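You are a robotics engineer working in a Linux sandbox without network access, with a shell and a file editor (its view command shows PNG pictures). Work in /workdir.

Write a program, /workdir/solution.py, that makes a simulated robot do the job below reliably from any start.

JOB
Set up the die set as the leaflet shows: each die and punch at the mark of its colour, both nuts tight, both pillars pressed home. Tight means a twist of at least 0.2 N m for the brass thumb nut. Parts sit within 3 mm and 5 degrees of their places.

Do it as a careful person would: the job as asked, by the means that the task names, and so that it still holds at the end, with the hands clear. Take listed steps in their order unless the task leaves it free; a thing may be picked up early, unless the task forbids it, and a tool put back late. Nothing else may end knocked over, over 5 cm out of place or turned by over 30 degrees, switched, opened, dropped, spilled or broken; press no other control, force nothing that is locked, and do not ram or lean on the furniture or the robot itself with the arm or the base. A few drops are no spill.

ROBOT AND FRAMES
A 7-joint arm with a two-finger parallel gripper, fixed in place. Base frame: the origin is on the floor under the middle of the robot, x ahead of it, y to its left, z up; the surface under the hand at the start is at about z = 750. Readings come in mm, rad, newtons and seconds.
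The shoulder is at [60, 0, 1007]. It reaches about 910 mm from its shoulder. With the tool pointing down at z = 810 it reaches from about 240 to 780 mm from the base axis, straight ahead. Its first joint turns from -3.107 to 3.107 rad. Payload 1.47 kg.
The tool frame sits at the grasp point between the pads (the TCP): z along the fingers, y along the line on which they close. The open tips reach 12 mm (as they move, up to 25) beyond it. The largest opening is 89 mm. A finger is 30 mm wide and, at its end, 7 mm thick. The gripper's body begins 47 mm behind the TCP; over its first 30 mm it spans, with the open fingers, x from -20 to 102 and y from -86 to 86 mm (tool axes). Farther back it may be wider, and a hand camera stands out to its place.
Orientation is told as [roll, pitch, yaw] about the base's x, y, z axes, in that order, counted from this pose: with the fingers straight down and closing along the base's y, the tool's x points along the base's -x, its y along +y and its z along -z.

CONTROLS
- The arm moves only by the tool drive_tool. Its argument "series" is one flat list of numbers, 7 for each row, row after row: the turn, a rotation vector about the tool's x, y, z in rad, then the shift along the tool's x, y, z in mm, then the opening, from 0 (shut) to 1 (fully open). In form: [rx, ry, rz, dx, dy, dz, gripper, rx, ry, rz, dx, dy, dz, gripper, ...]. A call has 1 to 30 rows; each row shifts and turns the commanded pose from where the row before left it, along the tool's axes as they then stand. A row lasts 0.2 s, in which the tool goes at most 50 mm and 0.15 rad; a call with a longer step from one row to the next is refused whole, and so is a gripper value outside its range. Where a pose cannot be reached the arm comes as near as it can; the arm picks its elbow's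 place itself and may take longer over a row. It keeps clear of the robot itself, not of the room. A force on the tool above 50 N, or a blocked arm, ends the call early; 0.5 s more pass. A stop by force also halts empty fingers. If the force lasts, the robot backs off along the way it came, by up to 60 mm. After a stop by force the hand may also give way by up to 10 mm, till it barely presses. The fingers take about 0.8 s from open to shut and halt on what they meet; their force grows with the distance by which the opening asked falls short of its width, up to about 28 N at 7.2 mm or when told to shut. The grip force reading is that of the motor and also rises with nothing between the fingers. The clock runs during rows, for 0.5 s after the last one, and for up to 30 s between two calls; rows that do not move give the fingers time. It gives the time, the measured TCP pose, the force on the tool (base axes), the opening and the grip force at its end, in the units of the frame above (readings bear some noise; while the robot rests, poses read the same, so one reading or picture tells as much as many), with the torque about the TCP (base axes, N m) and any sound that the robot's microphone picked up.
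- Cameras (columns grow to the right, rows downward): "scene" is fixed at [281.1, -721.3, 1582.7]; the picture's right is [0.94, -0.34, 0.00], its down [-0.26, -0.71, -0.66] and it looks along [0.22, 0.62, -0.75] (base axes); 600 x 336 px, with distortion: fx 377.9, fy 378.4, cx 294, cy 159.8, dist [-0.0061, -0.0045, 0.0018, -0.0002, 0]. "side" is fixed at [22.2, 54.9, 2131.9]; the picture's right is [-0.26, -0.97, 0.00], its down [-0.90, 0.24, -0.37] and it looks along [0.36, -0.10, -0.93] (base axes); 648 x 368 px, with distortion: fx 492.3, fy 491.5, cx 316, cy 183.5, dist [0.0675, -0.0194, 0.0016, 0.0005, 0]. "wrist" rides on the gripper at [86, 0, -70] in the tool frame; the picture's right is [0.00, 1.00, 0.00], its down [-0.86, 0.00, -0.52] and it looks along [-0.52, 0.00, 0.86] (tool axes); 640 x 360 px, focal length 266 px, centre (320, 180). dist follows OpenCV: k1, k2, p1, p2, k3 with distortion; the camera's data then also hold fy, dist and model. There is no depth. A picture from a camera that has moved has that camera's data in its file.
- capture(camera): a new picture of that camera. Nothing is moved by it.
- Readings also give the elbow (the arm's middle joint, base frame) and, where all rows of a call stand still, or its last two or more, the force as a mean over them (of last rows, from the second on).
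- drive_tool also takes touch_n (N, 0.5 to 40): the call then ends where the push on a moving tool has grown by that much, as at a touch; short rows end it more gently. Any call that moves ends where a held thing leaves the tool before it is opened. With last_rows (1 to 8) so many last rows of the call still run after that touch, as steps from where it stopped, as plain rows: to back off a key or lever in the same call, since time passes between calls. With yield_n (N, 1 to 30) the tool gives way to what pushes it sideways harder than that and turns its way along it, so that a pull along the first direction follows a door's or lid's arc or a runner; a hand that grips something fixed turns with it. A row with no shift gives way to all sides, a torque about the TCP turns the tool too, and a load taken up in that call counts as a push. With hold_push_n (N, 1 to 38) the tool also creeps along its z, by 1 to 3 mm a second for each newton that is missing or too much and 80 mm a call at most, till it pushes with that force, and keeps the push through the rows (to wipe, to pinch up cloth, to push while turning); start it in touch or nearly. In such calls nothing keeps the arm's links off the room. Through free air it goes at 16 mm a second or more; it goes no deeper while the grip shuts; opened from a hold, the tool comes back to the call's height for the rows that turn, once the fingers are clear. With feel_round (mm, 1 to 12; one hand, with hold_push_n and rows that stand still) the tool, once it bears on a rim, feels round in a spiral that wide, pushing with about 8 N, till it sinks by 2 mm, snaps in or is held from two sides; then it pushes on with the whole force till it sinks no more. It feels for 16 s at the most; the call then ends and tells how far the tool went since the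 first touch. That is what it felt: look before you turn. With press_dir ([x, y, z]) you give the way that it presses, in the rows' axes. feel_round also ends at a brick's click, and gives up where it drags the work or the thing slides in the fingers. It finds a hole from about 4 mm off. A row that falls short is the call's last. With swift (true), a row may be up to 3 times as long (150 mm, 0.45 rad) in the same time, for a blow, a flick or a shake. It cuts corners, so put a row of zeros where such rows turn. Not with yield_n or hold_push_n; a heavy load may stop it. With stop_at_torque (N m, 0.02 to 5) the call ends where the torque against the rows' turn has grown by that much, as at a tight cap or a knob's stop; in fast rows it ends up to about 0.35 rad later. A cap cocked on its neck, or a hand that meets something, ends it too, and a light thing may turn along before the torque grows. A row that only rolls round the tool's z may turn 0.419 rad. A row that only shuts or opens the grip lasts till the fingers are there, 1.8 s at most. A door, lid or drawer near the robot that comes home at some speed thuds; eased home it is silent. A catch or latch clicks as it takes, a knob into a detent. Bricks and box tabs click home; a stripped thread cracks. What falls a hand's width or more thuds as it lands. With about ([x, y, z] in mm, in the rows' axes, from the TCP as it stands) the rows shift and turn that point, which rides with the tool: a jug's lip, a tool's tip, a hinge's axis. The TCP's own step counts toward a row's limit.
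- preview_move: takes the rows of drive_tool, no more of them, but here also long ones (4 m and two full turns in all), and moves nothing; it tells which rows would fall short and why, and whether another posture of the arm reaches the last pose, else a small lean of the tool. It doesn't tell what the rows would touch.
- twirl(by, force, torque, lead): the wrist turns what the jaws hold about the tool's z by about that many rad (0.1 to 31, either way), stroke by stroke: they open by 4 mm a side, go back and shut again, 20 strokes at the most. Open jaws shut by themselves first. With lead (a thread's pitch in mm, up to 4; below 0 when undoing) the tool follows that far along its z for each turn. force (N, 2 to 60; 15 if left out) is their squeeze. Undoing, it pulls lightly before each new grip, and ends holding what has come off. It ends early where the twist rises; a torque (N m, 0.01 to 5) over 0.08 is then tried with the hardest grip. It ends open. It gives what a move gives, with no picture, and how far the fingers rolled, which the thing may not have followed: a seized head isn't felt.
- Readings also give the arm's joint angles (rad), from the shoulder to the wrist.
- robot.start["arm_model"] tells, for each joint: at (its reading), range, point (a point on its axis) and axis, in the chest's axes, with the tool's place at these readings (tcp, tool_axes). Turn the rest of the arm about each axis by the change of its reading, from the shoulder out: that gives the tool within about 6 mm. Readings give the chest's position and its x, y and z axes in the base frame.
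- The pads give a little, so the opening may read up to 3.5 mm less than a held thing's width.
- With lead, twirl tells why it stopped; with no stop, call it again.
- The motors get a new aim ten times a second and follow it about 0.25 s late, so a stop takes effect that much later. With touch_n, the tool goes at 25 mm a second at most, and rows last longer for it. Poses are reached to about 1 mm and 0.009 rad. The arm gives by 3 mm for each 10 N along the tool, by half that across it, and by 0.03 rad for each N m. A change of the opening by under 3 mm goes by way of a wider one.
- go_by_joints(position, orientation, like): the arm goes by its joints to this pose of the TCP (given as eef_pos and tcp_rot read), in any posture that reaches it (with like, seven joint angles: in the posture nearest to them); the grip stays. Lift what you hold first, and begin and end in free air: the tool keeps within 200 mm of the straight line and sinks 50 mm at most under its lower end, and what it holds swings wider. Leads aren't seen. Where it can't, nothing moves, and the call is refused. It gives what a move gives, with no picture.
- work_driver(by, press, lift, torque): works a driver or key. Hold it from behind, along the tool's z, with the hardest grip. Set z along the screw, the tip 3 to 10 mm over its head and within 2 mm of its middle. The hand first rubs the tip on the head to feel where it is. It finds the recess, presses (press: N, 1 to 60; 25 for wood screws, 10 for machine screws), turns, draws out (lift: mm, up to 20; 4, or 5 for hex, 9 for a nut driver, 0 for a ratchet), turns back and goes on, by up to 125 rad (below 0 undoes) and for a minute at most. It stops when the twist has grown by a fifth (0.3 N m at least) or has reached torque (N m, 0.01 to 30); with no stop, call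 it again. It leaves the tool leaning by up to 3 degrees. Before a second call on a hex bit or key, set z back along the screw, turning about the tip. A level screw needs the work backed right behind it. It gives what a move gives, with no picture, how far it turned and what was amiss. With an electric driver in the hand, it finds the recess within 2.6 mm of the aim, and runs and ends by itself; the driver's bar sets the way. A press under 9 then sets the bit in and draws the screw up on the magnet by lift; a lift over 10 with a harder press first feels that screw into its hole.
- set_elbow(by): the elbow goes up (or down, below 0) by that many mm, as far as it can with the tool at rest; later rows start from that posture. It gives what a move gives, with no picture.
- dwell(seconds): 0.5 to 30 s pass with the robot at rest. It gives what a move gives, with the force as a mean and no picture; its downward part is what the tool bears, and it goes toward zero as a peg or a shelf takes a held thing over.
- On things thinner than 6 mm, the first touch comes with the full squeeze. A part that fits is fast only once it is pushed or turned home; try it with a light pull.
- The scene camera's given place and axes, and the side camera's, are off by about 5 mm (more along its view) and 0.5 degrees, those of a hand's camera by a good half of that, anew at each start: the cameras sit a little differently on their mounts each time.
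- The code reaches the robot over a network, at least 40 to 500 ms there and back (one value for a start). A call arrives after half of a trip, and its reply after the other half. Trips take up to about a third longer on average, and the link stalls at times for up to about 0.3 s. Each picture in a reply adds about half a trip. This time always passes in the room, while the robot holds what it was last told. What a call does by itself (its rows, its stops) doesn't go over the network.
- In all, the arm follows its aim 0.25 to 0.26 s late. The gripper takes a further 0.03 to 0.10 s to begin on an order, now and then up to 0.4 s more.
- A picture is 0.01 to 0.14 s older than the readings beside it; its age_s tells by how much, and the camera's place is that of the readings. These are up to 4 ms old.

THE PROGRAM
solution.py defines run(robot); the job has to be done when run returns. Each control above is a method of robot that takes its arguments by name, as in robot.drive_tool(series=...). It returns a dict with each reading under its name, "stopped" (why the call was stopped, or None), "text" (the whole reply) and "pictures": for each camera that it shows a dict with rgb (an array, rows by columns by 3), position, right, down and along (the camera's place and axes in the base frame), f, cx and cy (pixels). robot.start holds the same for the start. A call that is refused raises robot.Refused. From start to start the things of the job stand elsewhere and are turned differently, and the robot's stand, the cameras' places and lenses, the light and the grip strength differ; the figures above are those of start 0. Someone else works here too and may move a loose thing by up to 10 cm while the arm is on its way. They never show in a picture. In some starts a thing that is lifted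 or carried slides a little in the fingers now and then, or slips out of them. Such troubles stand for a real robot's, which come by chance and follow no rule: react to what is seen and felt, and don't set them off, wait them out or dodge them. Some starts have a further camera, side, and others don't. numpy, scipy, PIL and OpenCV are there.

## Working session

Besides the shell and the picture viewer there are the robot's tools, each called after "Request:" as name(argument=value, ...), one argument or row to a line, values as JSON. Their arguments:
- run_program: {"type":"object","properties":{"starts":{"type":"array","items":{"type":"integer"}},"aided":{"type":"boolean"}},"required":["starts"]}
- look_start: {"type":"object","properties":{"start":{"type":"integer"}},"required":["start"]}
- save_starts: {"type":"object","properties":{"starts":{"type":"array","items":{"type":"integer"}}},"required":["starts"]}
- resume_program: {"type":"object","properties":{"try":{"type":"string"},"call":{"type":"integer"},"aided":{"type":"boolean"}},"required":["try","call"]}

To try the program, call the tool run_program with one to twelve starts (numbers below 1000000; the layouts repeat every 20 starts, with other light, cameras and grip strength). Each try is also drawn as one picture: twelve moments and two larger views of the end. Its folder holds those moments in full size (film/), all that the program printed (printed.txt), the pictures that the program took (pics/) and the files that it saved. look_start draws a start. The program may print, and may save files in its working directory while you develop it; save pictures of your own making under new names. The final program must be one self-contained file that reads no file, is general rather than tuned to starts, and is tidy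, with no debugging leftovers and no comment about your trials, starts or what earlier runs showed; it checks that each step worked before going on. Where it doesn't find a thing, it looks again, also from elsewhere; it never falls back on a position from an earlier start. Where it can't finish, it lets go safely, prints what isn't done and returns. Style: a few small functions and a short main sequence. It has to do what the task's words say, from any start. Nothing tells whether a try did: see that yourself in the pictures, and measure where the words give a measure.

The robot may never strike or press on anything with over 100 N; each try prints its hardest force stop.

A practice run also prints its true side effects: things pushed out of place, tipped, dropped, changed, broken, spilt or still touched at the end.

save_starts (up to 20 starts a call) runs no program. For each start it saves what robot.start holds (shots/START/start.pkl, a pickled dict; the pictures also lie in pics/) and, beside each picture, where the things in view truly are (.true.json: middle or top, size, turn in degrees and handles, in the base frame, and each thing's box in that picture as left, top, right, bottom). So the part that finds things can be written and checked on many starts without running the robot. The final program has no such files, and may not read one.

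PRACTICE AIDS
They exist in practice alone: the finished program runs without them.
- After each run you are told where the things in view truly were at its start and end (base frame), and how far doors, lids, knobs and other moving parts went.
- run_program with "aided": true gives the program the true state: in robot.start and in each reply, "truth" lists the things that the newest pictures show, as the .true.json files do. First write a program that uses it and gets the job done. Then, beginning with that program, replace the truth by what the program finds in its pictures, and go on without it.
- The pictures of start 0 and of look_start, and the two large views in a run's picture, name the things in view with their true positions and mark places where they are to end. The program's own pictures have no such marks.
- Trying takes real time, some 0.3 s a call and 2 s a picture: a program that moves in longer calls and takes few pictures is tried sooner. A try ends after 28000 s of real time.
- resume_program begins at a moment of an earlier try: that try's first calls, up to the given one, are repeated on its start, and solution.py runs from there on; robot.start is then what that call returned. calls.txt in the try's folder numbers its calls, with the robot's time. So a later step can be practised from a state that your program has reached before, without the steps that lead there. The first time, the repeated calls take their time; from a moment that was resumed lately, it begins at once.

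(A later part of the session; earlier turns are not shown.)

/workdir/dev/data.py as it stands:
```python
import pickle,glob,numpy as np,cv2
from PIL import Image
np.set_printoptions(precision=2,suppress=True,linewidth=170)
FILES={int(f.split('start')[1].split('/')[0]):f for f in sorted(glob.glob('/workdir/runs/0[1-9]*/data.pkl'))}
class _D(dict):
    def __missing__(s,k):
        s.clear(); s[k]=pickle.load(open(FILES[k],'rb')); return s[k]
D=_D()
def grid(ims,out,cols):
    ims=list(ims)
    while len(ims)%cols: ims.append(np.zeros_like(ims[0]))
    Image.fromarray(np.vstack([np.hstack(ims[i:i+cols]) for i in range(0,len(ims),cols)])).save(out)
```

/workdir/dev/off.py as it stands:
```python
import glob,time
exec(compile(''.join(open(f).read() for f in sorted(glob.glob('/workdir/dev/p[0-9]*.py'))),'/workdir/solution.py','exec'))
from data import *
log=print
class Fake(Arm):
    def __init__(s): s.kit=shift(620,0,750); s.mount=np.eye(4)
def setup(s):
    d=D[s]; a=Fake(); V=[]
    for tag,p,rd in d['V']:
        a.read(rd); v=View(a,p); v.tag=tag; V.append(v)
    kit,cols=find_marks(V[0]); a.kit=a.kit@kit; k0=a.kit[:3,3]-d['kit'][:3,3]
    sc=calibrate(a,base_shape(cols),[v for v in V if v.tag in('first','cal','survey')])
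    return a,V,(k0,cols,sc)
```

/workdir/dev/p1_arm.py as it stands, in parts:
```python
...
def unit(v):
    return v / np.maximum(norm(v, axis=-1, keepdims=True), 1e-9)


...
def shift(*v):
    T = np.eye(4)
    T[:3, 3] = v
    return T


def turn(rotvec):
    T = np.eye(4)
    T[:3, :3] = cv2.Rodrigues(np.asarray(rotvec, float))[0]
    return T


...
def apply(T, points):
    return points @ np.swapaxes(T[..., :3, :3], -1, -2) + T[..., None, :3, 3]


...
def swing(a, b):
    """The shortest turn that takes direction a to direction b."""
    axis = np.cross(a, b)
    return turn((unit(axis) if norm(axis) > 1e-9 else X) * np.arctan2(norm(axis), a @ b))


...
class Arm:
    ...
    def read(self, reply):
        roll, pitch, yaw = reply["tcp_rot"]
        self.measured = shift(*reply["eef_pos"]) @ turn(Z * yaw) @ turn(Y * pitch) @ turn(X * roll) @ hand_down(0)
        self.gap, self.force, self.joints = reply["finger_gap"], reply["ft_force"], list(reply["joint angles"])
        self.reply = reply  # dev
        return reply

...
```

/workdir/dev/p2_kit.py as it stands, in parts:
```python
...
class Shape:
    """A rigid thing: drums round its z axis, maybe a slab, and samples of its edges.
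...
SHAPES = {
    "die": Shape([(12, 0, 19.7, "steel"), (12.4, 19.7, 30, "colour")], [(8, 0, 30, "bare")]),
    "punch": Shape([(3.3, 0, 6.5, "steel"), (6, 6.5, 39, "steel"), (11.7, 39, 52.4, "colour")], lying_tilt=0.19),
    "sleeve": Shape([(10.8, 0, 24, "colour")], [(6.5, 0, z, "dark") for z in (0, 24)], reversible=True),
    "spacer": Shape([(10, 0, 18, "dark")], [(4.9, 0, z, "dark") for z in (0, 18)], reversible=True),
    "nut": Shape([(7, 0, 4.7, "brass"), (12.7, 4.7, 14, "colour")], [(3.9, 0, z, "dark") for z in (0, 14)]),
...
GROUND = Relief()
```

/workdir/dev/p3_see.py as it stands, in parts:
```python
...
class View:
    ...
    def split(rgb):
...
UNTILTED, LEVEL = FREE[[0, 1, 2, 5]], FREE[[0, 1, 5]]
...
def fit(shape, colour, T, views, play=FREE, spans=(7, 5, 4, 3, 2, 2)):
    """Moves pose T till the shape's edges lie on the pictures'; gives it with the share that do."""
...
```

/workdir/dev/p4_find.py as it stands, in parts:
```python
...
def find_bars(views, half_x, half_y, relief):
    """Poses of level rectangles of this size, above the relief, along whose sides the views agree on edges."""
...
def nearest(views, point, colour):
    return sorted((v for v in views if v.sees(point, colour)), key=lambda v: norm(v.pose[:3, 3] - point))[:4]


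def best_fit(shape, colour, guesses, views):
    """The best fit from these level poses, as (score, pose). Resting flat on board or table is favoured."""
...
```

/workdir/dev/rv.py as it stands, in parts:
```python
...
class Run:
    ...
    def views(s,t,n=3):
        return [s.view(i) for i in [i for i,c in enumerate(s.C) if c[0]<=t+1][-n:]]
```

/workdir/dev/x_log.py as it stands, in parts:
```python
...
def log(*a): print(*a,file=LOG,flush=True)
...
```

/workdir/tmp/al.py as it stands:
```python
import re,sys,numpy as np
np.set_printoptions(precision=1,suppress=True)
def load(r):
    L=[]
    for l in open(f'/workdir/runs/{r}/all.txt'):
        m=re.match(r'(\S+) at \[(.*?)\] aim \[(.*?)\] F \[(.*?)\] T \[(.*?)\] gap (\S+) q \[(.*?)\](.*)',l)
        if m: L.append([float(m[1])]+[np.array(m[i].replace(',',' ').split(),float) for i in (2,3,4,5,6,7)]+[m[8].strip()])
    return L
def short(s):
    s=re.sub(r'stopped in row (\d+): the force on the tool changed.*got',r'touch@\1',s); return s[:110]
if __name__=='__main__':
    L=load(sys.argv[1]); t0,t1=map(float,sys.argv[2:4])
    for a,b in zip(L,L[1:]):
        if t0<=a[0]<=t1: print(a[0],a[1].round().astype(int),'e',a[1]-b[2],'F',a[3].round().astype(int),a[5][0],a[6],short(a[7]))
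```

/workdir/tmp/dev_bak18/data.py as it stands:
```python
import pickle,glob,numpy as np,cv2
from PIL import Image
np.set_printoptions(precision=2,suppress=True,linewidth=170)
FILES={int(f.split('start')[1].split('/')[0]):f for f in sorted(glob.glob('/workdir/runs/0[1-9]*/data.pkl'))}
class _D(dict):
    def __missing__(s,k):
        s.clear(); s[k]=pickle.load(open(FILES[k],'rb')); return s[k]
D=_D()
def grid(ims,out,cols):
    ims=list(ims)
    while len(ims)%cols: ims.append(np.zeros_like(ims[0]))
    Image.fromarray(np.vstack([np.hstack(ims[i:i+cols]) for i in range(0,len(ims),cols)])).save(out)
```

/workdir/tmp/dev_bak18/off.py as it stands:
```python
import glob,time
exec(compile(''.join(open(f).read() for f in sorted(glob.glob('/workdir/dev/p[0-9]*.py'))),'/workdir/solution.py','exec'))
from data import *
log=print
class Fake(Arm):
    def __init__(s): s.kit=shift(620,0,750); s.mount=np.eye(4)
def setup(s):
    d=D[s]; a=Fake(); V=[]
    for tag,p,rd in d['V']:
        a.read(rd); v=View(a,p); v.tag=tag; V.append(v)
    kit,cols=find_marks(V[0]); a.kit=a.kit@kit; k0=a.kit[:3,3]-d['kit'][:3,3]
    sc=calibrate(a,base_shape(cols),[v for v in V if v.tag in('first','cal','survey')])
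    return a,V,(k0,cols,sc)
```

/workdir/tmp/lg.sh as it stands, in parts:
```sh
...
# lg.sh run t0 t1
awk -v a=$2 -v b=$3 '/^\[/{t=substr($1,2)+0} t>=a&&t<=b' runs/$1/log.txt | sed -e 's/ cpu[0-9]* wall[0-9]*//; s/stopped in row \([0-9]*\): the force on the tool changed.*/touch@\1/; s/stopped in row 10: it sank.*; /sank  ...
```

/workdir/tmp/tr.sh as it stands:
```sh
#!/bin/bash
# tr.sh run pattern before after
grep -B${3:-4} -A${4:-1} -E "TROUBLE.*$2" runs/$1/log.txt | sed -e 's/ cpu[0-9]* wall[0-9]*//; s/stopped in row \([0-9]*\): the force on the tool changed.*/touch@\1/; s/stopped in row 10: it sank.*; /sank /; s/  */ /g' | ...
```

View /workdir/tmp/v.png

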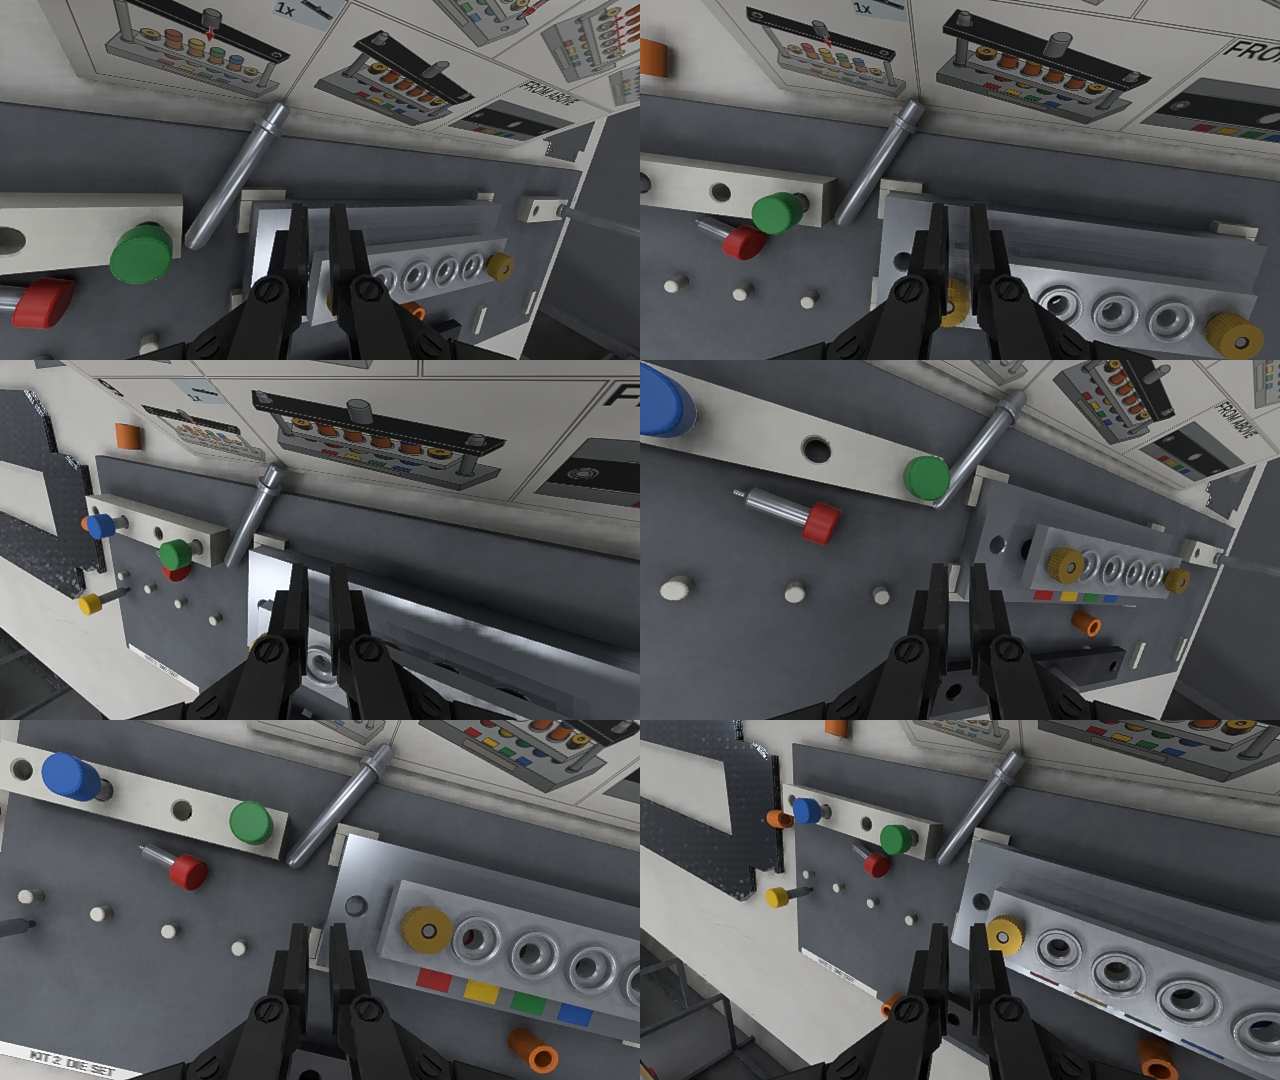

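```bash
cd /workdir
cp -r dev tmp/dev_bak23
for r in runs/021_* runs/023_*; do echo "== $r: $(grep TROUBLE $r/log.txt | cut -c9-60 | uniq -c | tr -s ' ' | tr '\n' ';' | cut -c1-330)"; done; echo; grep -h -B0 -A3 "w 14 pitch" runs/02[13]_*/log.txt | grep down | awk '{print $0}' | sed 's/stopped.*//; s/  */ /g' | cut -c1-80 | awk '{printf "%s | ", $0} NR%2==0{print ""}'
```

```text
== runs/021_start60:  1 red die the grip missed;
== runs/021_start62:  1 spacer stopped in row 2: the held thing left the too; 18 nut the arm fell short;
== runs/021_start64:  1 nut the arm fell short;
== runs/021_start66:  1 red die the grip missed; 2 red punch the grip missed;
== runs/021_start67: 
== runs/021_start68:  1 nut stopped in row 7: the held thing left the tool; ;
== runs/021_start70:  1 red die stopped in row 1: the held thing left the to; 1 sleeve stopped in row 1: the held thing left the too; 1 sleeve stopped in row 10: the held thing left the to;
== runs/021_start73:  1 yellow die the grip missed; 1 yellow die stopped in row 15: the held thing left th; 1 striker plate it would not go in;
== runs/021_start78:  1 spacer stopped in row 15: the held thing left the to; 1 guide plate stopped in row 14: the held thing left t;
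== runs/021_start79: 
== runs/023_start61:  1 yellow die stopped in row 9: the held thing left the; 1 guide plate stopped in row 2: the held thing left th; 7 sleeve the arm fell short;
== runs/023_start63:  1 pillar it would not go in; 8 pillar it is not to be found;
== runs/023_start65:  1 blue die the grip missed; 1 nut stopped in row 5: the held thing left the tool; ; 1 blue punch stopped in row 8: the held thing left the;
== runs/023_start69:  1 sleeve stopped in row 16: the held thing left the to; 1 sleeve the grip missed;
== runs/023_start71: 
== runs/023_start72:  1 green die stopped in row 1: the held thing left the ; 1 green die stopped in row 24: the held thing left the; 1 pillar it met something on the way down; 1 pillar there is no room to grip it; 1 pillar the fingers met something; 2 pillar the grip missed; 1 pillar it is not to be found; 3 pillar the grip missed;
== runs/023_start74: 
== runs/023_start75:  1 yellow die stopped in row 9: the held thing left the; 1 green die stopped in row 13: the held thing left the; 1 guide plate stopped in row 5: the held thing left th;
== runs/023_start76: 
== runs/023_start77: 
== runs/023_start82:  1 nut stopped in row 8: the held thing left the tool; ;

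 down 1344.5 [ 0.4 -0.2 7.7] F [-0.3 0. -5.2] gap 13.7  |  down 1425.4 [ 0.6 -0.1 7.7] F [ 0.2 -0.1 -4.2] gap 14.3  | 
 down 1937.6 [0.1 0.4 8. ] F [ 1.2 0.9 -5.4] gap 14.2  |  down 2014.6 [0.7 0.3 7.9] F [-0.3 0.9 -4.4] gap 13.6  | 
 down 1402.9 [-0.2 -0.4 7.4] F [-1.2 0.1 -5.5] gap 13.6  |  down 1486.5 [-0.3 -0.4 7.5] F [ 0.5 0.5 -3.6] gap 14.3  | 
 down 1378.0 [-0. -0. 8.] F [ 0.4 0.1 -5.2] gap 13.7  |  down 1445.7 [0.2 0.1 8.1] F [-2. -0.6 -4.1] gap 13.8  | 
 down 1138.7 [-0.5 0.2 7.5] F [ 0.1 -0.6 -4.1] gap 14.0  |  down 1206.0 [-0.5 0. 8.1] F [-0.2 0.1 -4.7] gap 13.7  | 
 down 1273.9 [-0.1 -0.2 8.8] F [ 0.1 0.4 -3.5] gap 13.8  |  down 1350.6 [ 0.2 -0.2 7.4] F [ 0.3 0.9 -4.7] gap 14.1  | 
 down 1507.6 [ 0.5 -0.1 6.9] F [-0.6 -0.6 -4.2] gap 13.7  |  down 1576.9 [-0.7 -0.2 7.5] F [-1.7 0.6 -4.9] gap 13.9  | 
 down 1670.0 [-0. -0.1 7.7] F [ 0.1 0.6 -3.8] gap 14.0  |  down 1770.9 [-0.7 0.3 7.7] F [ 0.6 -0.9 -4.9] gap 14.0  | 
 down 1120.0 [0.4 0.1 7.8] F [ 0.5 0.3 -5.4] gap 14.0  |  down 1192.8 [ 0.5 -0.1 7.1] F [-1.2 -0.5 -4.9] gap 14.1  | 
 down 1322.6 [ 0.2 -0.2 8. ] F [ 0.5 0. -3.4] gap 14.1  |  down 1406.0 [ 0.1 -0.1 7.9] F [-0.6 -0.4 -5.1] gap 14.2  | 
 down 1202.7 [ 0.5 -0.1 7.7] F [ 0.8 0. -4. ] gap 13.5  |  down 1273.5 [-0.2 -0.1 31. ] F [-0.1 -0.8 -1.6] gap 14.0  | 
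 down 1486.7 [-0.7 0.4 7.3] F [-0.1 -0.2 -4.4] gap 13.6  |  down 1565.8 [-0.1 0.3 7.7] F [-0.1 0.7 -4.4] gap 13.9  | 
 down 1175.4 [-0.4 -0.3 8.3] F [-0.5 0.4 -5.5] gap 13.5  |  down 1257.1 [-0.3 0.1 8.7] F [ 0.8 -0.4 -3.1] gap 14.0  | 
 down 1100.2 [-0.4 0.3 8.1] F [ 0.3 -0.1 -5.1] gap 14.2  |  down 1169.1 [-0.4 -0. 7.7] F [ 1.1 -0.9 -4.5] gap 13.7  | 
TROUBLE pillar it met something on the way down |  down 1903.4 [ 0.6 -0.3 10. ] F [ 0.7 -0.8 -0.4] gap 14.2  | 
 down 1119.1 [-0.1 -0.2 7.8] F [-1.8 0.4 -4.2] gap 14.1  |  down 1190.5 [-0.2 0.3 7.5] F [ 0.4 0.2 -4.7] gap 13.8  | 
 down 1396.9 [-0.2 -0.2 7.6] F [-1.7 0.2 -3.6] gap 13.5  |  down 1465.4 [-0.5 0.3 7.2] F [ 0.2 -0.9 -4.9] gap 13.9  | 
 down 496.4 [-0.5 0.4 -0.3] F [ 0. -0.5 0.9] gap 14.2  |  down 555.5 [ 0.3 -0.1 -0.1] F [ 0.1 -0.6 0.2] gap 13.7  | 
 down 1335.5 [ 0. -0. 8.6] F [ 0.5 -1. -2.4] gap 14.0  |  down 1415.6 [-0.2 -0.4 7.8] F [ 1.3 -0.4 -5. ] gap 14.1  | 
 down 1209.9 [ 0. -0.2 8.3] F [ 0.3 0.2 -4.5] gap 13.9  |  down 1284.4 [-0.1 -0.2 7.9] F [ 1.3 0.3 -4. ] gap 14.0  | 
 down 1473.4 [ 0.2 -0.2 8.2] F [ 0.9 0.7 -3.9] gap 13.9  |  down 1553.8 [-0.2 -0.1 7.2] F [-1.1 0.6 -5.5] gap 14.1  | 
```

```bash
cd /workdir && tmp/tr.sh 023_start61 "sleeve" 4 1 | head -60
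```

```text
 at take 1539.7 [-0.9 0.8 0.6] F [ 0.2 -0.3 -0.7] gap 28.2 
 down 1553.9 [0.4 0.4 0.4] F [0.2 0. 0.4] gap 21.4 touch@11
 round sleeve 0.75
[1575s p122] sleeve inspect [ 0.1 17.7 66. ] tilt 0
TROUBLE sleeve the arm fell short
 trouble 1581.3 [ -1.7 317.8 185.6] F [0. 0.7 1.5] gap 10.5 
TROUBLE sleeve the arm fell short
 trouble 1585.4 [ -2.9 319.2 191.8] F [0.1 0.3 0.8] gap 10.5 
TROUBLE sleeve the arm fell short
 trouble 1589.6 [ -2.9 319.2 192.9] F [-1.2 -0.1 0.8] gap 10.5 
TROUBLE sleeve the arm fell short
 trouble 1594.3 [-105.2 362.3 165.2] F [-0.3 0.1 -0.9] gap 10.5 
TROUBLE sleeve the arm fell short
 trouble 1598.5 [-110.9 364.1 165.2] F [-0.9 0.4 0.1] gap 10.5 
TROUBLE sleeve the arm fell short
 trouble 1602.8 [-116.7 365.5 168.8] F [0.4 0.5 0. ] gap 10.5 
TROUBLE sleeve the arm fell short
 trouble 1609.4 [-112.6 364.9 172.2] F [-0.1 0.1 -0.8] gap 10.5 
```

```bash
cd /workdir && python3 tmp/al.py 023_start61 1572 1650 | cut -c1-200; grep -n "sleeve inspect" runs/023_start61/log.txt | cut -c1-120; grep "lumps orange" runs/023_start61/log.txt | cut -c1-400;  grep kit runs/023_start61/log.txt; python3 -c "
import pickle
s=pickle.load(open('shots/0/start.pkl','rb')); print([j['range'] for j in s['arm_model']['joints']] if 'joints' in s['arm_model'] else s['arm_model'])"
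```

```text
1572.5 [-41 -35 177] e [-0.4 -0.5  0.1] F [ 0  0 -1] 10.5 [ 2.1 -0.4 -2.1  2.   0.2  0.8 -0.3] 
1573.5 [-41 -35 177] e [-0.5 -0.5  0.1] F [0 0 1] 10.5 [ 2.3 -0.3 -2.3  2.   0.3  0.8 -0.4] 
1575.0 [-41 -35 177] e [-0.6 -0.4  0. ] F [ 0 -1 -1] 10.5 [ 2.3 -0.3 -2.3  2.   0.3  0.8 -0.4] 
1579.6 [ -2 318 186] e [0. 0. 0.] F [-1  0  0] 10.5 [ 3.1 -1.3 -1.6  1.3 -1.8  1.6  0.7] 
1581.3 [ -2 318 186] e [-0.1  0.2 -0.2] F [0 1 2] 10.5 [ 3.1 -1.2 -1.6  1.3 -1.8  1.6  0.7] 
1582.3 [ -3 319 193] e [0. 0. 0.] F [ 0 -1  0] 10.5 [ 3.1 -1.2 -1.6  1.3 -1.8  1.6  0.7] 
1583.2 [ -3 319 193] e [-0.1  0.  -0.2] F [0 0 0] 10.5 [ 3.1 -1.2 -1.6  1.3 -1.8  1.6  0.7] 
1584.6 [ -3 319 192] e [0. 0. 0.] F [1 0 0] 10.5 [ 3.1 -1.3 -1.6  1.3 -1.8  1.6  0.7] 
1585.4 [ -3 319 192] e [0.  0.4 0.1] F [0 0 1] 10.5 [ 3.1 -1.3 -1.6  1.3 -1.8  1.6  0.7] 
1586.3 [ -3 319 194] e [0. 0. 0.] F [0 0 0] 10.5 [ 3.1 -1.2 -1.6  1.3 -1.8  1.6  0.7] 
1587.3 [ -3 319 194] e [ 0.1 -0.2 -0.4] F [ 0  0 -1] 10.5 [ 3.1 -1.2 -1.6  1.3 -1.8  1.6  0.7] 
1588.7 [ -3 319 193] e [0. 0. 0.] F [0 0 0] 10.5 [ 3.1 -1.2 -1.6  1.3 -1.8  1.6  0.7] 
1589.6 [ -3 319 193] e [0.  0.  0.1] F [-1  0  1] 10.5 [ 3.1 -1.2 -1.6  1.3 -1.8  1.6  0.7] 
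1590.5 [ -3 319 196] e [0. 0. 0.] F [1 1 1] 10.5 [ 3.1 -1.2 -1.6  1.3 -1.8  1.6  0.7] 
1591.3 [ -3 319 195] e [ 0.  -0.2 -0.4] F [ 0 -1  0] 10.5 [ 3.1 -1.2 -1.6  1.3 -1.8  1.6  0.7] 
1593.4 [-106  363  165] e [0. 0. 0.] F [0 0 1] 10.5 [ 3.1 -1.2 -1.5  1.6 -1.8  1.7  0.8] 
1594.3 [-105  362  165] e [ 0.5 -0.3 -0.1] F [ 0  0 -1] 10.5 [ 3.1 -1.2 -1.6  1.6 -1.7  1.6  0.8] 
1595.2 [-106  363  167] e [0. 0. 0.] F [0 0 1] 10.5 [ 3.1 -1.2 -1.6  1.6 -1.7  1.6  0.8] 
1596.0 [-106  363  167] e [ 0.3 -0.4 -0.2] F [0 0 0] 10.5 [ 3.1 -1.2 -1.6  1.6 -1.7  1.6  0.8] 
1597.4 [-111  364  165] e [0. 0. 0.] F [-1  0 -1] 10.5 [ 3.1 -1.2 -1.6  1.6 -1.7  1.6  0.8] 
1598.5 [-111  364  165] e [-0.1  0.1  0.2] F [-1  0  0] 10.5 [ 3.1 -1.2 -1.6  1.6 -1.7  1.6  0.8] 
1599.6 [-111  364  171] e [0. 0. 0.] F [0 1 0] 10.5 [ 3.1 -1.1 -1.6  1.6 -1.7  1.6  0.8] 
1600.5 [-111  364  171] e [-0.2 -0.1 -0.1] F [0 1 0] 10.5 [ 3.1 -1.2 -1.6  1.6 -1.7  1.6  0.8] 
1601.9 [-117  365  169] e [0. 0. 0.] F [0 1 0] 10.5 [ 3.1 -1.2 -1.6  1.6 -1.7  1.6  0.8] 
1602.8 [-117  366  169] e [0.  0.3 0.1] F [0 0 0] 10.5 [ 3.1 -1.2 -1.6  1.6 -1.7  1.6  0.8] 
1603.9 [-118  366  175] e [0. 0. 0.] F [1 0 0] 10.5 [ 3.1 -1.2 -1.5  1.6 -1.7  1.7  0.8] 
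1604.8 [-118  366  176] e [0.  0.1 0.4] F [0 0 0] 10.5 [ 3.1 -1.2 -1.6  1.6 -1.7  1.6  0.8] 
1606.2 [-112  365  173] e [0. 0. 0.] F [0 0 0] 10.5 [ 3.1 -1.2 -1.6  1.6 -1.7  1.6  0.8] 
1609.4 [-113  365  172] e [-0.5  0.  -0.5] F [ 0  0 -1] 10.5 [ 1.5  0.6 -0.8  1.7 -0.1  0.7  0.2] 
1611.7 [-123  378  209] e [-1.   0.1 -0.5] F [0 1 0] 10.5 [ 1.5  0.5 -0.8  1.6 -0.1  0.8  0.2] 
1614.0 [  4 356 117] e [ 0.5  0.1 -0.3] F [ 0  0 -1] 10.5 [ 1.1  0.9 -0.7  1.3  0.   0.8  0.2] 
1615.2 [  4 356 118] e [0.1 0.1 0. ] F [0 0 0] 10.5 [ 1.   0.9 -0.4  1.2 -0.3  0.8  0.3] 
1616.7 [  4 356 117] e [ 0.2 -0.1 -0.3] F [0 0 0] 10.5 [ 1.   0.9 -0.4  1.2 -0.3  0.8  0.3] 
1619.3 [ 19 310 122] e [ 0.1 -0.8 -0.1] F [0 0 0] 10.5 [ 0.6  0.7 -0.   1.5  0.   0.5 -0. ] 
1620.8 [ 19 310 122] e [-0.1 -0.5 -0.2] F [0 0 0] 10.5 [ 0.6  0.7 -0.   1.5  0.   0.5 -0. ] 
1623.6 [ 52 276 118] e [0.3 0.3 0.1] F [0 1 0] 10.5 [ 0.2  0.9  0.3  1.2  0.4  0.8 -0.4] 
1625.1 [ 52 276 118] e [0.2 0.4 0.1] F [0 0 0] 10.5 [ 0.2  0.9  0.3  1.2  0.4  0.8 -0.4] 
1628.3 [ 76 345 109] e [ 0.   0.9 -0.9] F [0 0 0] 10.5 [ 0.6  1.  -0.1  1.   0.   0.7  0.2] 
1630.1 [ 76 344  91] e [-0.7 -0.3 -0.8] F [0 0 0] 28.4 [ 0.6  1.  -0.1  1.   0.   0.7  0.2] 
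1631.0 [ 76 344  92] e [-0.6 -0.2 -0.3] F [-1  1 -1] 28.4 [ 0.6  1.  -0.1  1.   0.   0.7  0.2] 
1633.7 [ 76 344  51] e [-0.3 -0.1 -0.8] F [0 0 0] 28.4 [ 0.6  1.1 -0.1  1.   0.   0.6  0.2] 
1635.0 [ 76 344  51] e [-0.3 -0.1 -0.9] F [0 0 0] 21.1 [ 0.6  1.1 -0.1  1.   0.   0.6  0.2] 
1636.6 [ 77 344  82] e [0.3 0.2 0.2] F [1 0 0] 21.1 [ 0.6  1.  -0.1  1.   0.   0.7  0.2] 
1642.2 [  0 -17 185] e [-0.1  1.3 -0.3] F [-1  0  0] 21.1 [ 0.8  0.5 -0.7  1.7 -0.2  0.9  1.3] 
1643.3 [  0 -16 185] e [-0.2  1.6 -0.2] F [0 0 0] 21.1 [ 0.6  0.4 -0.4  1.7 -0.3  0.9  1.4] 
1646.9 [ -1 -18 126] e [-1.2 -0.1 -1.3] F [ 0 -1 -1] 21.1 [ 0.6  0.5 -0.4  1.8 -0.3  0.8  1.4] 
1647.7 [  0 -17 127] e [-0.3  0.7  0.3] F [0 0 0] 21.1 [ 0.6  0.5 -0.4  1.8 -0.3  0.8  1.4] 
131:[1464s p113 cpu114 wall1855] sleeve inspect [-222.   257.9    0.2] tilt 0
136:[1513s p116 cpu115 wall1913] sleeve inspect [ 0.9 53.9 66.1] tilt 0
138:[1530s p119 cpu116 wall1925] sleeve inspect [-215.9   31.     0.2] tilt 0
143:[1575s p122 cpu117 wall1961] sleeve inspect [ 0.1 17.7 66. ] tilt 0
159:[1625s p125 cpu119 wall1994] sleeve inspect [ 76.1 343.9  12.2] tilt 0
164:[1669s p128 cpu120 wall2033] sleeve inspect [  0.4 -18.5  66.2] tilt 0
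166:[1686s p131 cpu121 wall2044] sleeve inspect [-162.9  421.2    0.2] tilt 0
171:[1731s p134 cpu122 wall2085] sleeve inspect [  0.5 -54.6  66.4] tilt 0
  lumps orange [([-216.0, 31.0, 12.0], {'sleeve': 0.93}), ([-222.0, 258.0, 12.0], {'sleeve': 0.93}), ([-163.0, 421.0, 12.0], {'sleeve': 0.92}), ([76.0, 344.0, 24.0], {'sleeve': 0.9})]
kit [662.2  54.9 749.8] [ 0.   0.  -0.1] ['red', 'yellow', 'green', 'blue'] 0.83
{'at': [1.42925, -1.03585, -0.83235, 2.16246, -0.70564, 1.76854, -2.38813], 'range': [[-3.05433, 3.05433], [-2.02458, 2.05949], [-3.05433, 3.05433], [-0.05236, 3.15905], [-3.05433, 3.05433], [-1.65806, 3.10669], [-3.05433, 3.05433]], 'point': [[60.0, 0.0, 0.0], [60.0, 0.0, 0.0], [24.4, -249.5, 149.4], [65.4, -237.2, 179.8], [336.4, -52.1, 304.8], [336.4, -52.1, 304.8], [391.8, -0.2, 207.8]], 'axis': [[0.0, 0.0, 1.0], [-0.99, 0.1411, 0.0], [-0.1214, -0.8517, 0.5098], [-0.6133, 0.4682, 0.6361], [0.7155, 0.6705, 0.1963], [-0.6838, 0.7297, 0.0004], [-0.0004, 0.0002, -1.0]], 'slides': [False, False, False, False, False, False, False], 'tcp': [391.8, -0.1, 58.0], 'tool_axes': [[-1.0, 0.0005, 0.0004], [0.0005, 1.0, 0.0002], [-0.0004, 0.0002, -1.0]]}
```

```bash
cd /workdir && tmp/tr.sh 021_start73 "striker" 8 8 | head -40; tmp/tr.sh 021_start64 "fell short" 8 3 | head -20
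```

```text
 bar striker plate 0.62
[2148s p179] striker plate inspect [-137.9 0.1 19.9] tilt 0
 plan 0.4 w 44 pitch 0.0 lean 0.0 0.0 to [ 0. 0. 104.] 1.0
 at take 2164.0 [-1.5 -0.1 0.3] F [0.4 0.7 0.3] gap 50.6 
 down 2181.6 [0.4 0.1 7.4] F [-0.4 -0.2 -1.7] gap 44.0 touch@9
 pushed 2185.0 [ 0.3 -0. 7.3] F [ 0.6 -0.1 -2.7] gap 44.0 
 felt 2202.9 [-0.3 -0.4 7.3] F [ 0.9 0. -1.3] gap 44.0 
 felt 2220.9 [-0.1 0.1 7.1] F [ 2.1 -0.9 -1.3] gap 44.0 
TROUBLE striker plate it would not go in
 trouble 2237.9 [-138.1 0.2 50.3] F [-1.4 0.1 -2.1] gap 44.0 touch@13
 bar striker plate 0.62
[2258s p182] striker plate inspect [-138. -0.2 19.8] tilt 0
 plan 0.4 w 44 pitch 0.0 lean 0.0 0.0 to [ 0. 0. 104.] 1.0
 at take 2272.5 [0.8 0. 0.7] F [0.9 0.7 0.1] gap 51.3 
 down 2285.2 [ 0.4 -0.2 -0.2] F [ 0.5 1. -3.3] gap 44.1 touch@12
 bar striker plate 0.7
[2306s p185] striker plate inspect [ 0.2 -0.1 103.2] tilt 0
[728s p78] nut inspect [ 0.2 88.1 74.7] tilt 0
 twirl 798.0 [ 0.2 -0.3 5. ] F [ 0. -0. 0.] gap 39.0 ['fingers rolled: 18.85']
 twirl 867.6 [0.5 0. 1.2] F [-0.1 0.2 -0.2] gap 39.6 ['fingers rolled: 18.85']
 twirl 938.2 [0.1 0.2 1. ] F [ 0.2 -0. -0. ] gap 39.9 ['fingers rolled: 15.359']
 twirl 1006.5 [0.2 0.8 0.3] F [-0.4 -0.2 0.2] gap 38.2 ['fingers rolled: 15.359']
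 twirl 1072.0 [ 0.4 -0.2 -0.1] F [0.3 0. 0. ] gap 39.4 ['fingers rolled: 12.235']
 twirl 1142.2 [-0.1 -0.6 0.3] F [-0.2 0.1 0.1] gap 39.4 ['fingers rolled: 15.359']
 twirl 1214.6 [-1.3 -0.5 -1.3] F [ 0.2 0. -0.3] gap 39.4 ['fingers rolled: 15.359']
TROUBLE nut the arm fell short
 trouble 1226.7 [ -6.2 95. 128.1] F [-0.6 0. 0.4] gap 39.4 
 round nut 0.85
[1257s p82] nut inspect [ 0.3 88. 67.4] tilt 0
```

```bash
cd /workdir && grep -h "in hand" runs/01[5-9]_*/log.txt | head -5; python3 - <<'EOF'
import re,glob
n=0
for f in sorted(glob.glob('/workdir/runs/01[5-9]_*/log.txt')):
    L=open(f).read().split('\n')
    for i,l in enumerate(L):
        if 'in hand' in l:
            n+=1
            m=re.search(r'true\[([^\]]*)\]',l)
            if m:
                v=[float(x) for x in m.group(1).split()]
                if max(map(abs,v))>2.2:
                    who=[x for x in L[:i] if 'inspect' in x][-1]
                    print(f[14:25],who.split(']')[1][:22],re.sub(' +',' ',l)[:150])
print(n)
EOF
python3 - <<'EOF'
import re,glob
# first touch heights for final placements
import collections
D=collections.defaultdict(list)
for f in sorted(glob.glob('/workdir/runs/02[13]_*/log.txt')):
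    L=open(f).read().split('\n')
    for i,l in enumerate(L):
        if l.strip().startswith('down'):
            z=float(re.search(r'\[([^\]]*)\]',l).group(1).split()[2])
            who=[x for x in L[:i] if 'inspect' in x][-1].split(']')[1].split(' inspect')[0].split()[-1]
            D[who].append(z)
for k,v in D.items(): print(k,len(v),sorted(x for x in v if abs(x)>1.5 and not(k=='pillar' and 6.5<x<9)))
EOF
```

```text
  in hand p26 0.94 [ 1.3  0.  -1.1] rot -0.1 gap 24.8 | tilt 90 true[-0.3  0.5 -1.2] 90
  in hand p27 0.96 [ 0.7  0.  -0.3] rot 0.3 gap 24.8 | tilt 0 true[ 0.7 -0.9  0.5] 1
  in hand p32 0.94 [ 1.6  0.  -1.9] rot 0.2 gap 24.8 | tilt 0 true[ 0.5 -0.3  0.5] 0
  in hand p33 0.95 [ 2.  -0.  -2.5] rot -0.9 gap 24.8 | tilt 0 true[0.1 0.4 0.8] 0
  in hand p39 0.90 [ 1.7 -0.  -1.5] rot 1.3 gap 24.8 | tilt 0 true[-0.   0.1 -0.5] 0
018_start51  red punch inspect [ 6  in hand p210 0.74 [-3.2 -0. 0.9] rot 2.3 gap 53.1 | tilt 79 true[-3.2 -0.2 -0.2] 79
018_start51  red punch inspect [ 6  in hand p211 0.71 [-3.7 -0. 1.5] rot 3.1 gap 53.1 | tilt 79 true[-3. 0.1 -0.2] 80
018_start57  red punch inspect [ 8  in hand p314 0.51 [-2.2 0. 0.8] rot 1.3 gap 24.8 | tilt 94 true[1.2 1.8 2.5] 98
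018_start57  red punch inspect [ 8  in hand p315 0.50 [ 0.4 -0. -1.5] rot -0.8 gap 24.8 | tilt 79 true[-2.3 -0.4 1.4] 82
412
die 100 [-5.5, -5.1, -4.3, -4.1, -3.8, -3.7, -2.8, -2.5, -2.0, -1.9, -1.7, -1.6, 2.1, 5.7, 15.1, 15.3, 15.4, 15.5, 15.6]
spacer 45 [-4.2, -3.8, -3.8, -2.6, -2.2, -2.2, -1.7, 1.9]
plate 40 [-1.7, 1.6, 4.6, 7.4]
nut 44 [-5.9, -2.3, -1.8, 1.6, 1.7, 1.8, 1.8, 1.9, 1.9, 2.1, 2.1, 2.1, 2.4, 3.4, 3.9, 4.8, 6.0, 6.1]
pillar 41 [10.0, 31.0]
sleeve 79 [-4.5, -3.9, -3.5, -3.2, 2.2, 3.1]
punch 79 [-3.0, -2.2, 2.3, 2.3, 3.8, 5.2, 5.7, 6.0, 6.3, 6.5, 6.7, 7.0]
```

```bash
cd /workdir && cat tmp/al.py tmp/off.py; python3 - <<'EOF'
import sys,glob; sys.path.insert(0,'/workdir/tmp')
import al, numpy as np
for r in sorted(glob.glob('/workdir/runs/02[13]_*')):
    L=al.load(r.split('/')[-1])
    q=np.array([l[6] for l in L[5:]]); t=np.array([l[0] for l in L[5:]])
    fl=(q[:,1]<0)&(abs(q[:,2])>1.2)
    print(r[-11:],len(q),'shoulder flipped rows',fl.sum(),'episodes',int((np.diff(fl.astype(int))==1).sum()),'max|q1|',abs(q[:,0]).max(),'max|q3|',abs(q[:,2]).max(),'max|q5|',abs(q[:,4]).max(),'FLIPPED',open(r+'/log.txt').read().count('FLIPPED'))
EOF
```

```text
import re,sys,numpy as np
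np.set_printoptions(precision=1,suppress=True)
def load(r):
    L=[]
    for l in open(f'/workdir/runs/{r}/all.txt'):
        m=re.match(r'(\S+) at \[(.*?)\] aim \[(.*?)\] F \[(.*?)\] T \[(.*?)\] gap (\S+) q \[(.*?)\](.*)',l)
        if m: L.append([float(m[1])]+[np.array(m[i].replace(',',' ').split(),float) for i in (2,3,4,5,6,7)]+[m[8].strip()])
    return L
def short(s):
    s=re.sub(r'stopped in row (\d+): the force on the tool changed.*got',r'touch@\1',s); return s[:110]
if __name__=='__main__':
    L=load(sys.argv[1]); t0,t1=map(float,sys.argv[2:4])
    for a,b in zip(L,L[1:]):
        if t0<=a[0]<=t1: print(a[0],a[1].round().astype(int),'e',a[1]-b[2],'F',a[3].round().astype(int),a[5][0],a[6],short(a[7]))
021_start60 736 shoulder flipped rows 0 episodes 0 max|q1| 1.4 max|q3| 1.8 max|q5| 1.6 FLIPPED 0
021_start62 447 shoulder flipped rows 1 episodes 1 max|q1| 1.3 max|q3| 2.2 max|q5| 1.6 FLIPPED 0
021_start64 718 shoulder flipped rows 0 episodes 0 max|q1| 1.3 max|q3| 1.8 max|q5| 1.7 FLIPPED 0
021_start66 840 shoulder flipped rows 0 episodes 0 max|q1| 1.5 max|q3| 1.7 max|q5| 1.5 FLIPPED 0
021_start67 786 shoulder flipped rows 0 episodes 0 max|q1| 1.1 max|q3| 1.8 max|q5| 1.5 FLIPPED 0
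021_start68 686 shoulder flipped rows 0 episodes 0 max|q1| 1.4 max|q3| 1.8 max|q5| 1.6 FLIPPED 0
021_start70 811 shoulder flipped rows 3 episodes 1 max|q1| 1.5 max|q3| 1.9 max|q5| 1.7 FLIPPED 0
021_start73 830 shoulder flipped rows 1 episodes 1 max|q1| 1.1 max|q3| 1.7 max|q5| 1.5 FLIPPED 0
021_start78 826 shoulder flipped rows 315 episodes 8 max|q1| 3.0 max|q3| 2.9 max|q5| 1.3 FLIPPED 0
021_start79 640 shoulder flipped rows 0 episodes 0 max|q1| 1.2 max|q3| 1.8 max|q5| 1.6 FLIPPED 0
023_start61 830 shoulder flipped rows 316 episodes 6 max|q1| 3.1 max|q3| 3.0 max|q5| 1.8 FLIPPED 0
023_start63 1210 shoulder flipped rows 0 episodes 0 max|q1| 1.2 max|q3| 1.1 max|q5| 1.1 FLIPPED 0
023_start65 826 shoulder flipped rows 0 episodes 0 max|q1| 1.0 max|q3| 1.2 max|q5| 1.1 FLIPPED 0
023_start69 761 shoulder flipped rows 0 episodes 0 max|q1| 1.3 max|q3| 1.1 max|q5| 0.9 FLIPPED 0
023_start71 704 shoulder flipped rows 0 episodes 0 max|q1| 1.2 max|q3| 0.9 max|q5| 1.2 FLIPPED 0
023_start72 1175 shoulder flipped rows 0 episodes 0 max|q1| 1.2 max|q3| 1.0 max|q5| 0.9 FLIPPED 0
023_start74 709 shoulder flipped rows 0 episodes 0 max|q1| 1.1 max|q3| 1.0 max|q5| 1.4 FLIPPED 0
023_start75 851 shoulder flipped rows 0 episodes 0 max|q1| 1.1 max|q3| 1.2 max|q5| 1.2 FLIPPED 0
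023_start76 807 shoulder flipped rows 3 episodes 1 max|q1| 1.2 max|q3| 1.3 max|q5| 1.0 FLIPPED 0
023_start77 711 shoulder flipped rows 0 episodes 0 max|q1| 1.1 max|q3| 1.1 max|q5| 1.1 FLIPPED 0
023_start82 737 shoulder flipped rows 0 episodes 0 max|q1| 1.4 max|q3| 1.2 max|q5| 0.9 FLIPPED 0cat: tmp/off.py: No such file or directory
```

```bash
cd /workdir && cat dev/off.py; cat tmp/t22.py; grep -E "pillar inspect|TROUBLE" runs/023_start72/log.txt | sed -e 's/ cpu[0-9]* wall[0-9]*//; s/  */ /g' | tail -32; cat dev/mock.py | head -60
```

```text
import glob,time
exec(compile(''.join(open(f).read() for f in sorted(glob.glob('/workdir/dev/p[0-9]*.py'))),'/workdir/solution.py','exec'))
from data import *
log=print
class Fake(Arm):
    def __init__(s): s.kit=shift(620,0,750); s.mount=np.eye(4)
def setup(s):
    d=D[s]; a=Fake(); V=[]
    for tag,p,rd in d['V']:
        a.read(rd); v=View(a,p); v.tag=tag; V.append(v)
    kit,cols=find_marks(V[0]); a.kit=a.kit@kit; k0=a.kit[:3,3]-d['kit'][:3,3]
    sc=calibrate(a,base_shape(cols),[v for v in V if v.tag in('first','cal','survey')])
    return a,V,(k0,cols,sc)
import sys,re; sys.path.insert(0,'dev')
from rv import *
R=Run('021_start62'); S=SHAPES['nut']
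for t,spot in ((782,(-100,-292,25)),(831,(0,-89,77))):
    V=R.views(t); spot=np.array(spot,float)
    for i in range(3):
        s,T=best_fit(S,'yellow',resting_poses(S,spot),V); spot=apply(T,S.head*Z)[0]; print(t,round(s,2),spot,T[:3,2])
    print([round(float(best_fit(S,'yellow',[G],V)[0]),2) for G in resting_poses(S,spot)])
TROUBLE green die stopped in row 1: the held thing left the tool; the commanded pose is now the measured one
TROUBLE green die stopped in row 24: the held thing left the tool; the commanded pose is now the measured one
[1514s p121] pillar inspect [ 35. -244.8 12. ] tilt 0
TROUBLE pillar it met something on the way down
[1603s p130] pillar inspect [114.9 127.6 18.2] tilt 90
[1645s p133] pillar inspect [102.4 8.5 9.9] tilt 90
TROUBLE pillar there is no room to grip it
[1758s p152] pillar inspect [115.4 127.4 18.7] tilt 90
[1798s p155] pillar inspect [100.8 21.8 15.2] tilt 90
[1834s p158] pillar inspect [ 21.1 173.4 18.3] tilt 90
TROUBLE pillar the fingers met something
[1880s p161] pillar inspect [ 35. -314.7 12. ] tilt 0
[1927s p164] pillar inspect [ 0.4 -121.8 20. ] tilt 0
[1964s p167] pillar inspect [115. 127.8 17.9] tilt 90
[2004s p170] pillar inspect [98.1 26.5 21.9] tilt 90
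TROUBLE pillar the grip missed
[2043s p173] pillar inspect [113.2 120.6 19.4] tilt 90
[2085s p176] pillar inspect [99.4 48.6 21.5] tilt 80
TROUBLE pillar the grip missed
TROUBLE pillar it is not to be found
[2476s p236] pillar inspect [98.7 44.7 21.9] tilt 90
TROUBLE pillar the grip missed
[2518s p239] pillar inspect [115.1 115.9 21.9] tilt 90
[2803s p280] pillar inspect [116.9 130.8 17.9] tilt 90
[2844s p283] pillar inspect [98.8 50.1 21.9] tilt 90
TROUBLE pillar the grip missed
[2982s p302] pillar inspect [115.2 113.3 21.9] tilt 90
[3253s p343] pillar inspect [116.9 131.2 18.5] tilt 90
[3296s p346] pillar inspect [97.3 45.2 26. ] tilt 90
TROUBLE pillar the grip missed
# smoke test of solution.py: perfect arm, recorded pictures (nearest camera pose), stubbed close measurement
import sys,os,json,glob,numpy as np,runpy,time
from PIL import Image
from scipy.spatial.transform import Rotation as R
RUN='/workdir/runs/'+(sys.argv[1] if len(sys.argv)>1 else '018_start51')
os.makedirs('/tmp/mock',exist_ok=True); os.chdir('/tmp/mock'); os.system('rm -f *')
G={'__name__':'__main__'}; exec(compile(open('/workdir/solution.py').read(),'/workdir/solution.py','exec'),G)
F=sorted(glob.glob(RUN+'/pics/*wrist.json'),key=lambda f:int(f.split('/')[-1].split('_')[0]))[1:]
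rng=np.random.default_rng(1)
class Robot:
    class Refused(Exception): pass
    def __init__(s): s.T=G['shift'](392,0,1065)@G['hand_down'](0); s.gap=88.7; s.t=0; s.n=0; s.w=0; s.start=s.r()
    def r(s,stopped=None,text=''):
        s.t+=1
        return {'t':s.t,'eef_pos':s.T[:3,3].tolist(),'tcp_rot':R.from_matrix((s.T@G['hand_down'](0))[:3,:3]).as_euler('xyz').tolist(),'finger_gap':s.gap,'ft_force':[0,0,0],'ft_torque':[0,0,0],'joint angles':[0,0,rng.random()*.4,1.6,0,1.6,0],'stopped':stopped,'text':text}
    def drive_tool(s,series,touch_n=None,hold_push_n=None,feel_round=None,press_dir=None,yield_n=None):
        json.dumps([series,touch_n,hold_push_n,feel_round,press_dir]); A=np.reshape(series,(-1,7)); assert 1<=len(A)<=30
        for a in A:
            assert (np.linalg.norm(a[:3])<=.15 or abs(a[[0,1,3,4,5]]).max()<1e-9) and np.linalg.norm(a[3:6])<=50 and 0<=a[6]<=1,a
            s.T=s.T@G['shift'](*a[3:6])@G['turn'](a[:3])
        if hold_push_n==14: s.T[2,3]+=4
        if A[-1,6]>0: s.w=0
        s.gap=max(s.w,A[-1,6]*88.8); return s.r(text='heard: snap')
    def go_by_joints(s,position,orientation,like):
        json.dumps([position,orientation,like]); s.T=G['shift'](*position); s.T[:3,:3]=R.from_euler('xyz',orientation).as_matrix(); s.T=s.T@G['hand_down'](0); return s.r()
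    def set_elbow(s,by): return s.r()
    def twirl(s,by,lead,torque,force=15): s.gap=39; return s.r('the twist at the wrist rose to the torque asked for' if rng.random()<.5 else None)
    def capture(s,camera):
        f=F[s.n%30]; s.n+=1; p=json.load(open(f)); p['rgb']=np.array(Image.open(f[:-4]+'png').convert('RGB'))
        Rm=np.transpose([p[k] for k in("right","down","along")]); B.arm.measured=B.arm.measured.copy(); B.arm.measured[:3,3]=np.array(p['position'])+Rm@np.linalg.inv(G['CAMERA'])[:3,3]
        return {'pictures':{'wrist':p}}
rob=Robot(); Bench,Arm=G['Bench'],G['Arm']
_i=Bench.__init__
def init(s,r):
    global B; B=s; _i(s,r)
Bench.__init__=init
_m=Bench.measure; seen=set()
def measure(s,part):
    if part.kind not in seen: seen.add(part.kind); _m(s,part)
    for up in (0,7.5):
        g=G['shift'](0,0,up)@part.goal
        if np.linalg.norm((part.head-g[:3,3])[:2])<3 and (part.kind!='nut' or up or part.pose is part.goal): return g
    return part.pose
Bench.measure=measure
_p=G['pick']; _g=Arm.grip; N=[0]
def pick(b,part,plan):
    N[0]+=1; b.arm.w=0 if N[0] in(2,3) else plan.width; return _p(b,part,plan)
def grip(s,o):
    if o==0: rob.w=s.w
    _g(s,o)
_c=G['come_down_on']
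def cdo(b,part,*a): b.arm.w=25.4; return _c(b,part,*a)
G['come_down_on']=cdo
G['pick']=pick; Arm.grip=grip
t=time.time(); G['run'](rob); print('calls',rob.t,'pictures',rob.n,round(time.time()-t),'s')
```

```bash
cd /workdir && cat > tmp/t30.py <<'EOF'
import sys,re; sys.path.insert(0,'dev')
from rv import *
S=SHAPES['pillar']
BEY=Shape([(7,-44,-4,'steel'),(7,114,154,'steel')])
def lying(foot,top):
    foot,top=np.array(foot,float),np.array(top,float); return shift(*foot)@swing(Z,unit(top-foot))
for run,sets,true in (('023_start72',((1556,3),(1603,3),(1645,3),(1834,3),(2004,3),(2427,16)),((115,127.5,18),(18,177,19))),('023_start63',((1340,3),(1365,3),(1510,16)),None)):
    R=Run(run)
    for t,n in sets:
        V=R.views(t,n); t0=time.time()
        bars=find_bars(V,7,55,GROUND); t1=time.time()
        res=[]
        for k,B in enumerate(bars):
            for side in (1,-1):
                s,T=best_fit(S,'dark',[B@turn(X*side*np.pi/2)@shift(0,0,-55)],V)
                W=nearest(V,apply(T,55*Z)[0],'dark')
                g=fit(BEY,'dark',T,W,0*LEVEL,[2])[1]
                res.append((s-0.5*g,s,g,k,T))
        res.sort(key=lambda r:-r[0]); print(run,t,n,'time',round(t1-t0),round(time.time()-t1))
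        for r in res[:4]: print('   %.2f s %.2f g %.2f bar %d'%r[:4],r[4][:3,3],apply(r[4],110*Z)[0])
EOF
OMP_NUM_THREADS=1 timeout 570 python3 tmp/t30.py
```

```text
023_start72 1556 3 time 2 2
   0.42 s 0.53 g 0.21 bar 7 [161.9 106.4  57.8] [138.6  -1.1  57.8]
   0.41 s 0.51 g 0.21 bar 2 [114.3 125.9  17. ] [ 17.3 177.8  17. ]
   0.41 s 0.51 g 0.22 bar 23 [114.3 126.   18.2] [ 16.8 177.   18.2]
   0.40 s 0.51 g 0.22 bar 11 [112.7 124.3  21.9] [ 19.5 182.9  21.9]
023_start72 1603 3 time 2 1
   0.55 s 0.65 g 0.19 bar 2 [114.9 128.1  18.1] [ 17.  178.2  18.1]
   0.48 s 0.56 g 0.17 bar 2 [ 18.5 177.5  17.6] [116.3 127.1  17.6]
   0.40 s 0.60 g 0.41 bar 0 [ 134.3 -145.1   48. ] [134.1 -35.1  48. ]
   0.39 s 0.59 g 0.40 bar 1 [ 135.  -152.5   43.8] [134.9 -42.5  43.8]
023_start72 1645 3 time 2 1
   0.46 s 0.54 g 0.15 bar 19 [113.9 125.3  21.9] [ 15.1 173.8  21.9]
   0.45 s 0.55 g 0.19 bar 0 [114.3 126.6  17.5] [ 16.6 177.2  17.5]
   0.41 s 0.49 g 0.14 bar 8 [115.3 128.5  21.9] [ 14.3 172.   21.9]
   0.39 s 0.64 g 0.49 bar 14 [102.6 112.    9.9] [102.4   2.    9.9]
023_start72 1834 3 time 2 2
   0.46 s 0.57 g 0.21 bar 8 [114.7 118.   21.9] [ 18.6 171.4  21.9]
   0.45 s 0.59 g 0.29 bar 5 [ 20.9 174.4  18. ] [116.8 120.3  18. ]
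   0.45 s 0.55 g 0.22 bar 11 [114.1 117.7  21.9] [ 18.4 171.9  21.9]
   0.43 s 0.56 g 0.24 bar 5 [114.7 117.   21.9] [ 19.4 171.9  21.9]
023_start72 2004 3 time 2 1
   0.45 s 0.53 g 0.16 bar 15 [114.5 126.6  17.8] [ 16.2 176.   17.8]
   0.43 s 0.50 g 0.13 bar 19 [115.  127.9  20.2] [ 14.1 171.7  20.2]
   0.42 s 0.49 g 0.14 bar 0 [115.6 129.4  21.9] [ 13.8 171.1  21.9]
   0.39 s 0.45 g 0.13 bar 13 [117.  130.6  17.1] [ 14.4 169.9  22. ]
023_start72 2427 16 time 3 3
   0.40 s 0.49 g 0.19 bar 23 [114.2 127.   19.2] [ 17.2 178.9  19.2]
   0.39 s 0.49 g 0.19 bar 16 [114.4 127.   20.6] [ 17.3 178.8  18.9]
   0.34 s 0.49 g 0.29 bar 18 [ 161.5 -113.7   15.9] [166.6  -4.2   6.6]
   0.34 s 0.44 g 0.20 bar 16 [ 20.9 175.3  21.9] [119.1 125.7  21.9]
023_start63 1340 3 time 2 2
   0.40 s 0.46 g 0.12 bar 24 [  75.8 -282.3   20.2] [ 154.7 -358.6   13.1]
   0.37 s 0.42 g 0.10 bar 12 [  64.4 -142.6   21.3] [ -40.5 -153.4   52.4]
   0.35 s 0.40 g 0.10 bar 24 [ 153.6 -358.6   17.2] [  75.4 -281.2   17.2]
   0.33 s 0.47 g 0.28 bar 6 [ 153.  -155.3    9.9] [155.  -45.4   9.9]
023_start63 1365 3 time 2 1
   0.40 s 0.51 g 0.22 bar 11 [ 164.5 -153.4   53.1] [159.7 -43.7  59.5]
   0.35 s 0.48 g 0.26 bar 3 [ 145.4 -156.1   25.7] [142.3 -46.6  35.7]
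   0.34 s 0.41 g 0.13 bar 23 [  61.6 -145.5   30.9] [ -48.4 -146.8   30.9]
   0.34 s 0.41 g 0.14 bar 15 [  53.8 -146.    32. ] [ -56.  -151.2   32. ]
023_start63 1510 16 time 3 2
   0.43 s 0.59 g 0.31 bar 16 [ 185.8 -108.2    9.9] [187.2   1.8   9.9]
   0.33 s 0.49 g 0.32 bar 15 [ 185.4 -135.9    9.5] [183.  -26.2  17.6]
   0.32 s 0.45 g 0.26 bar 3 [142.9 -50.7  66.3] [ 150.7 -158.4   45.1]
   0.30 s 0.47 g 0.35 bar 14 [ 181.  -139.4   16.2] [180.9 -29.6  21.9]
```

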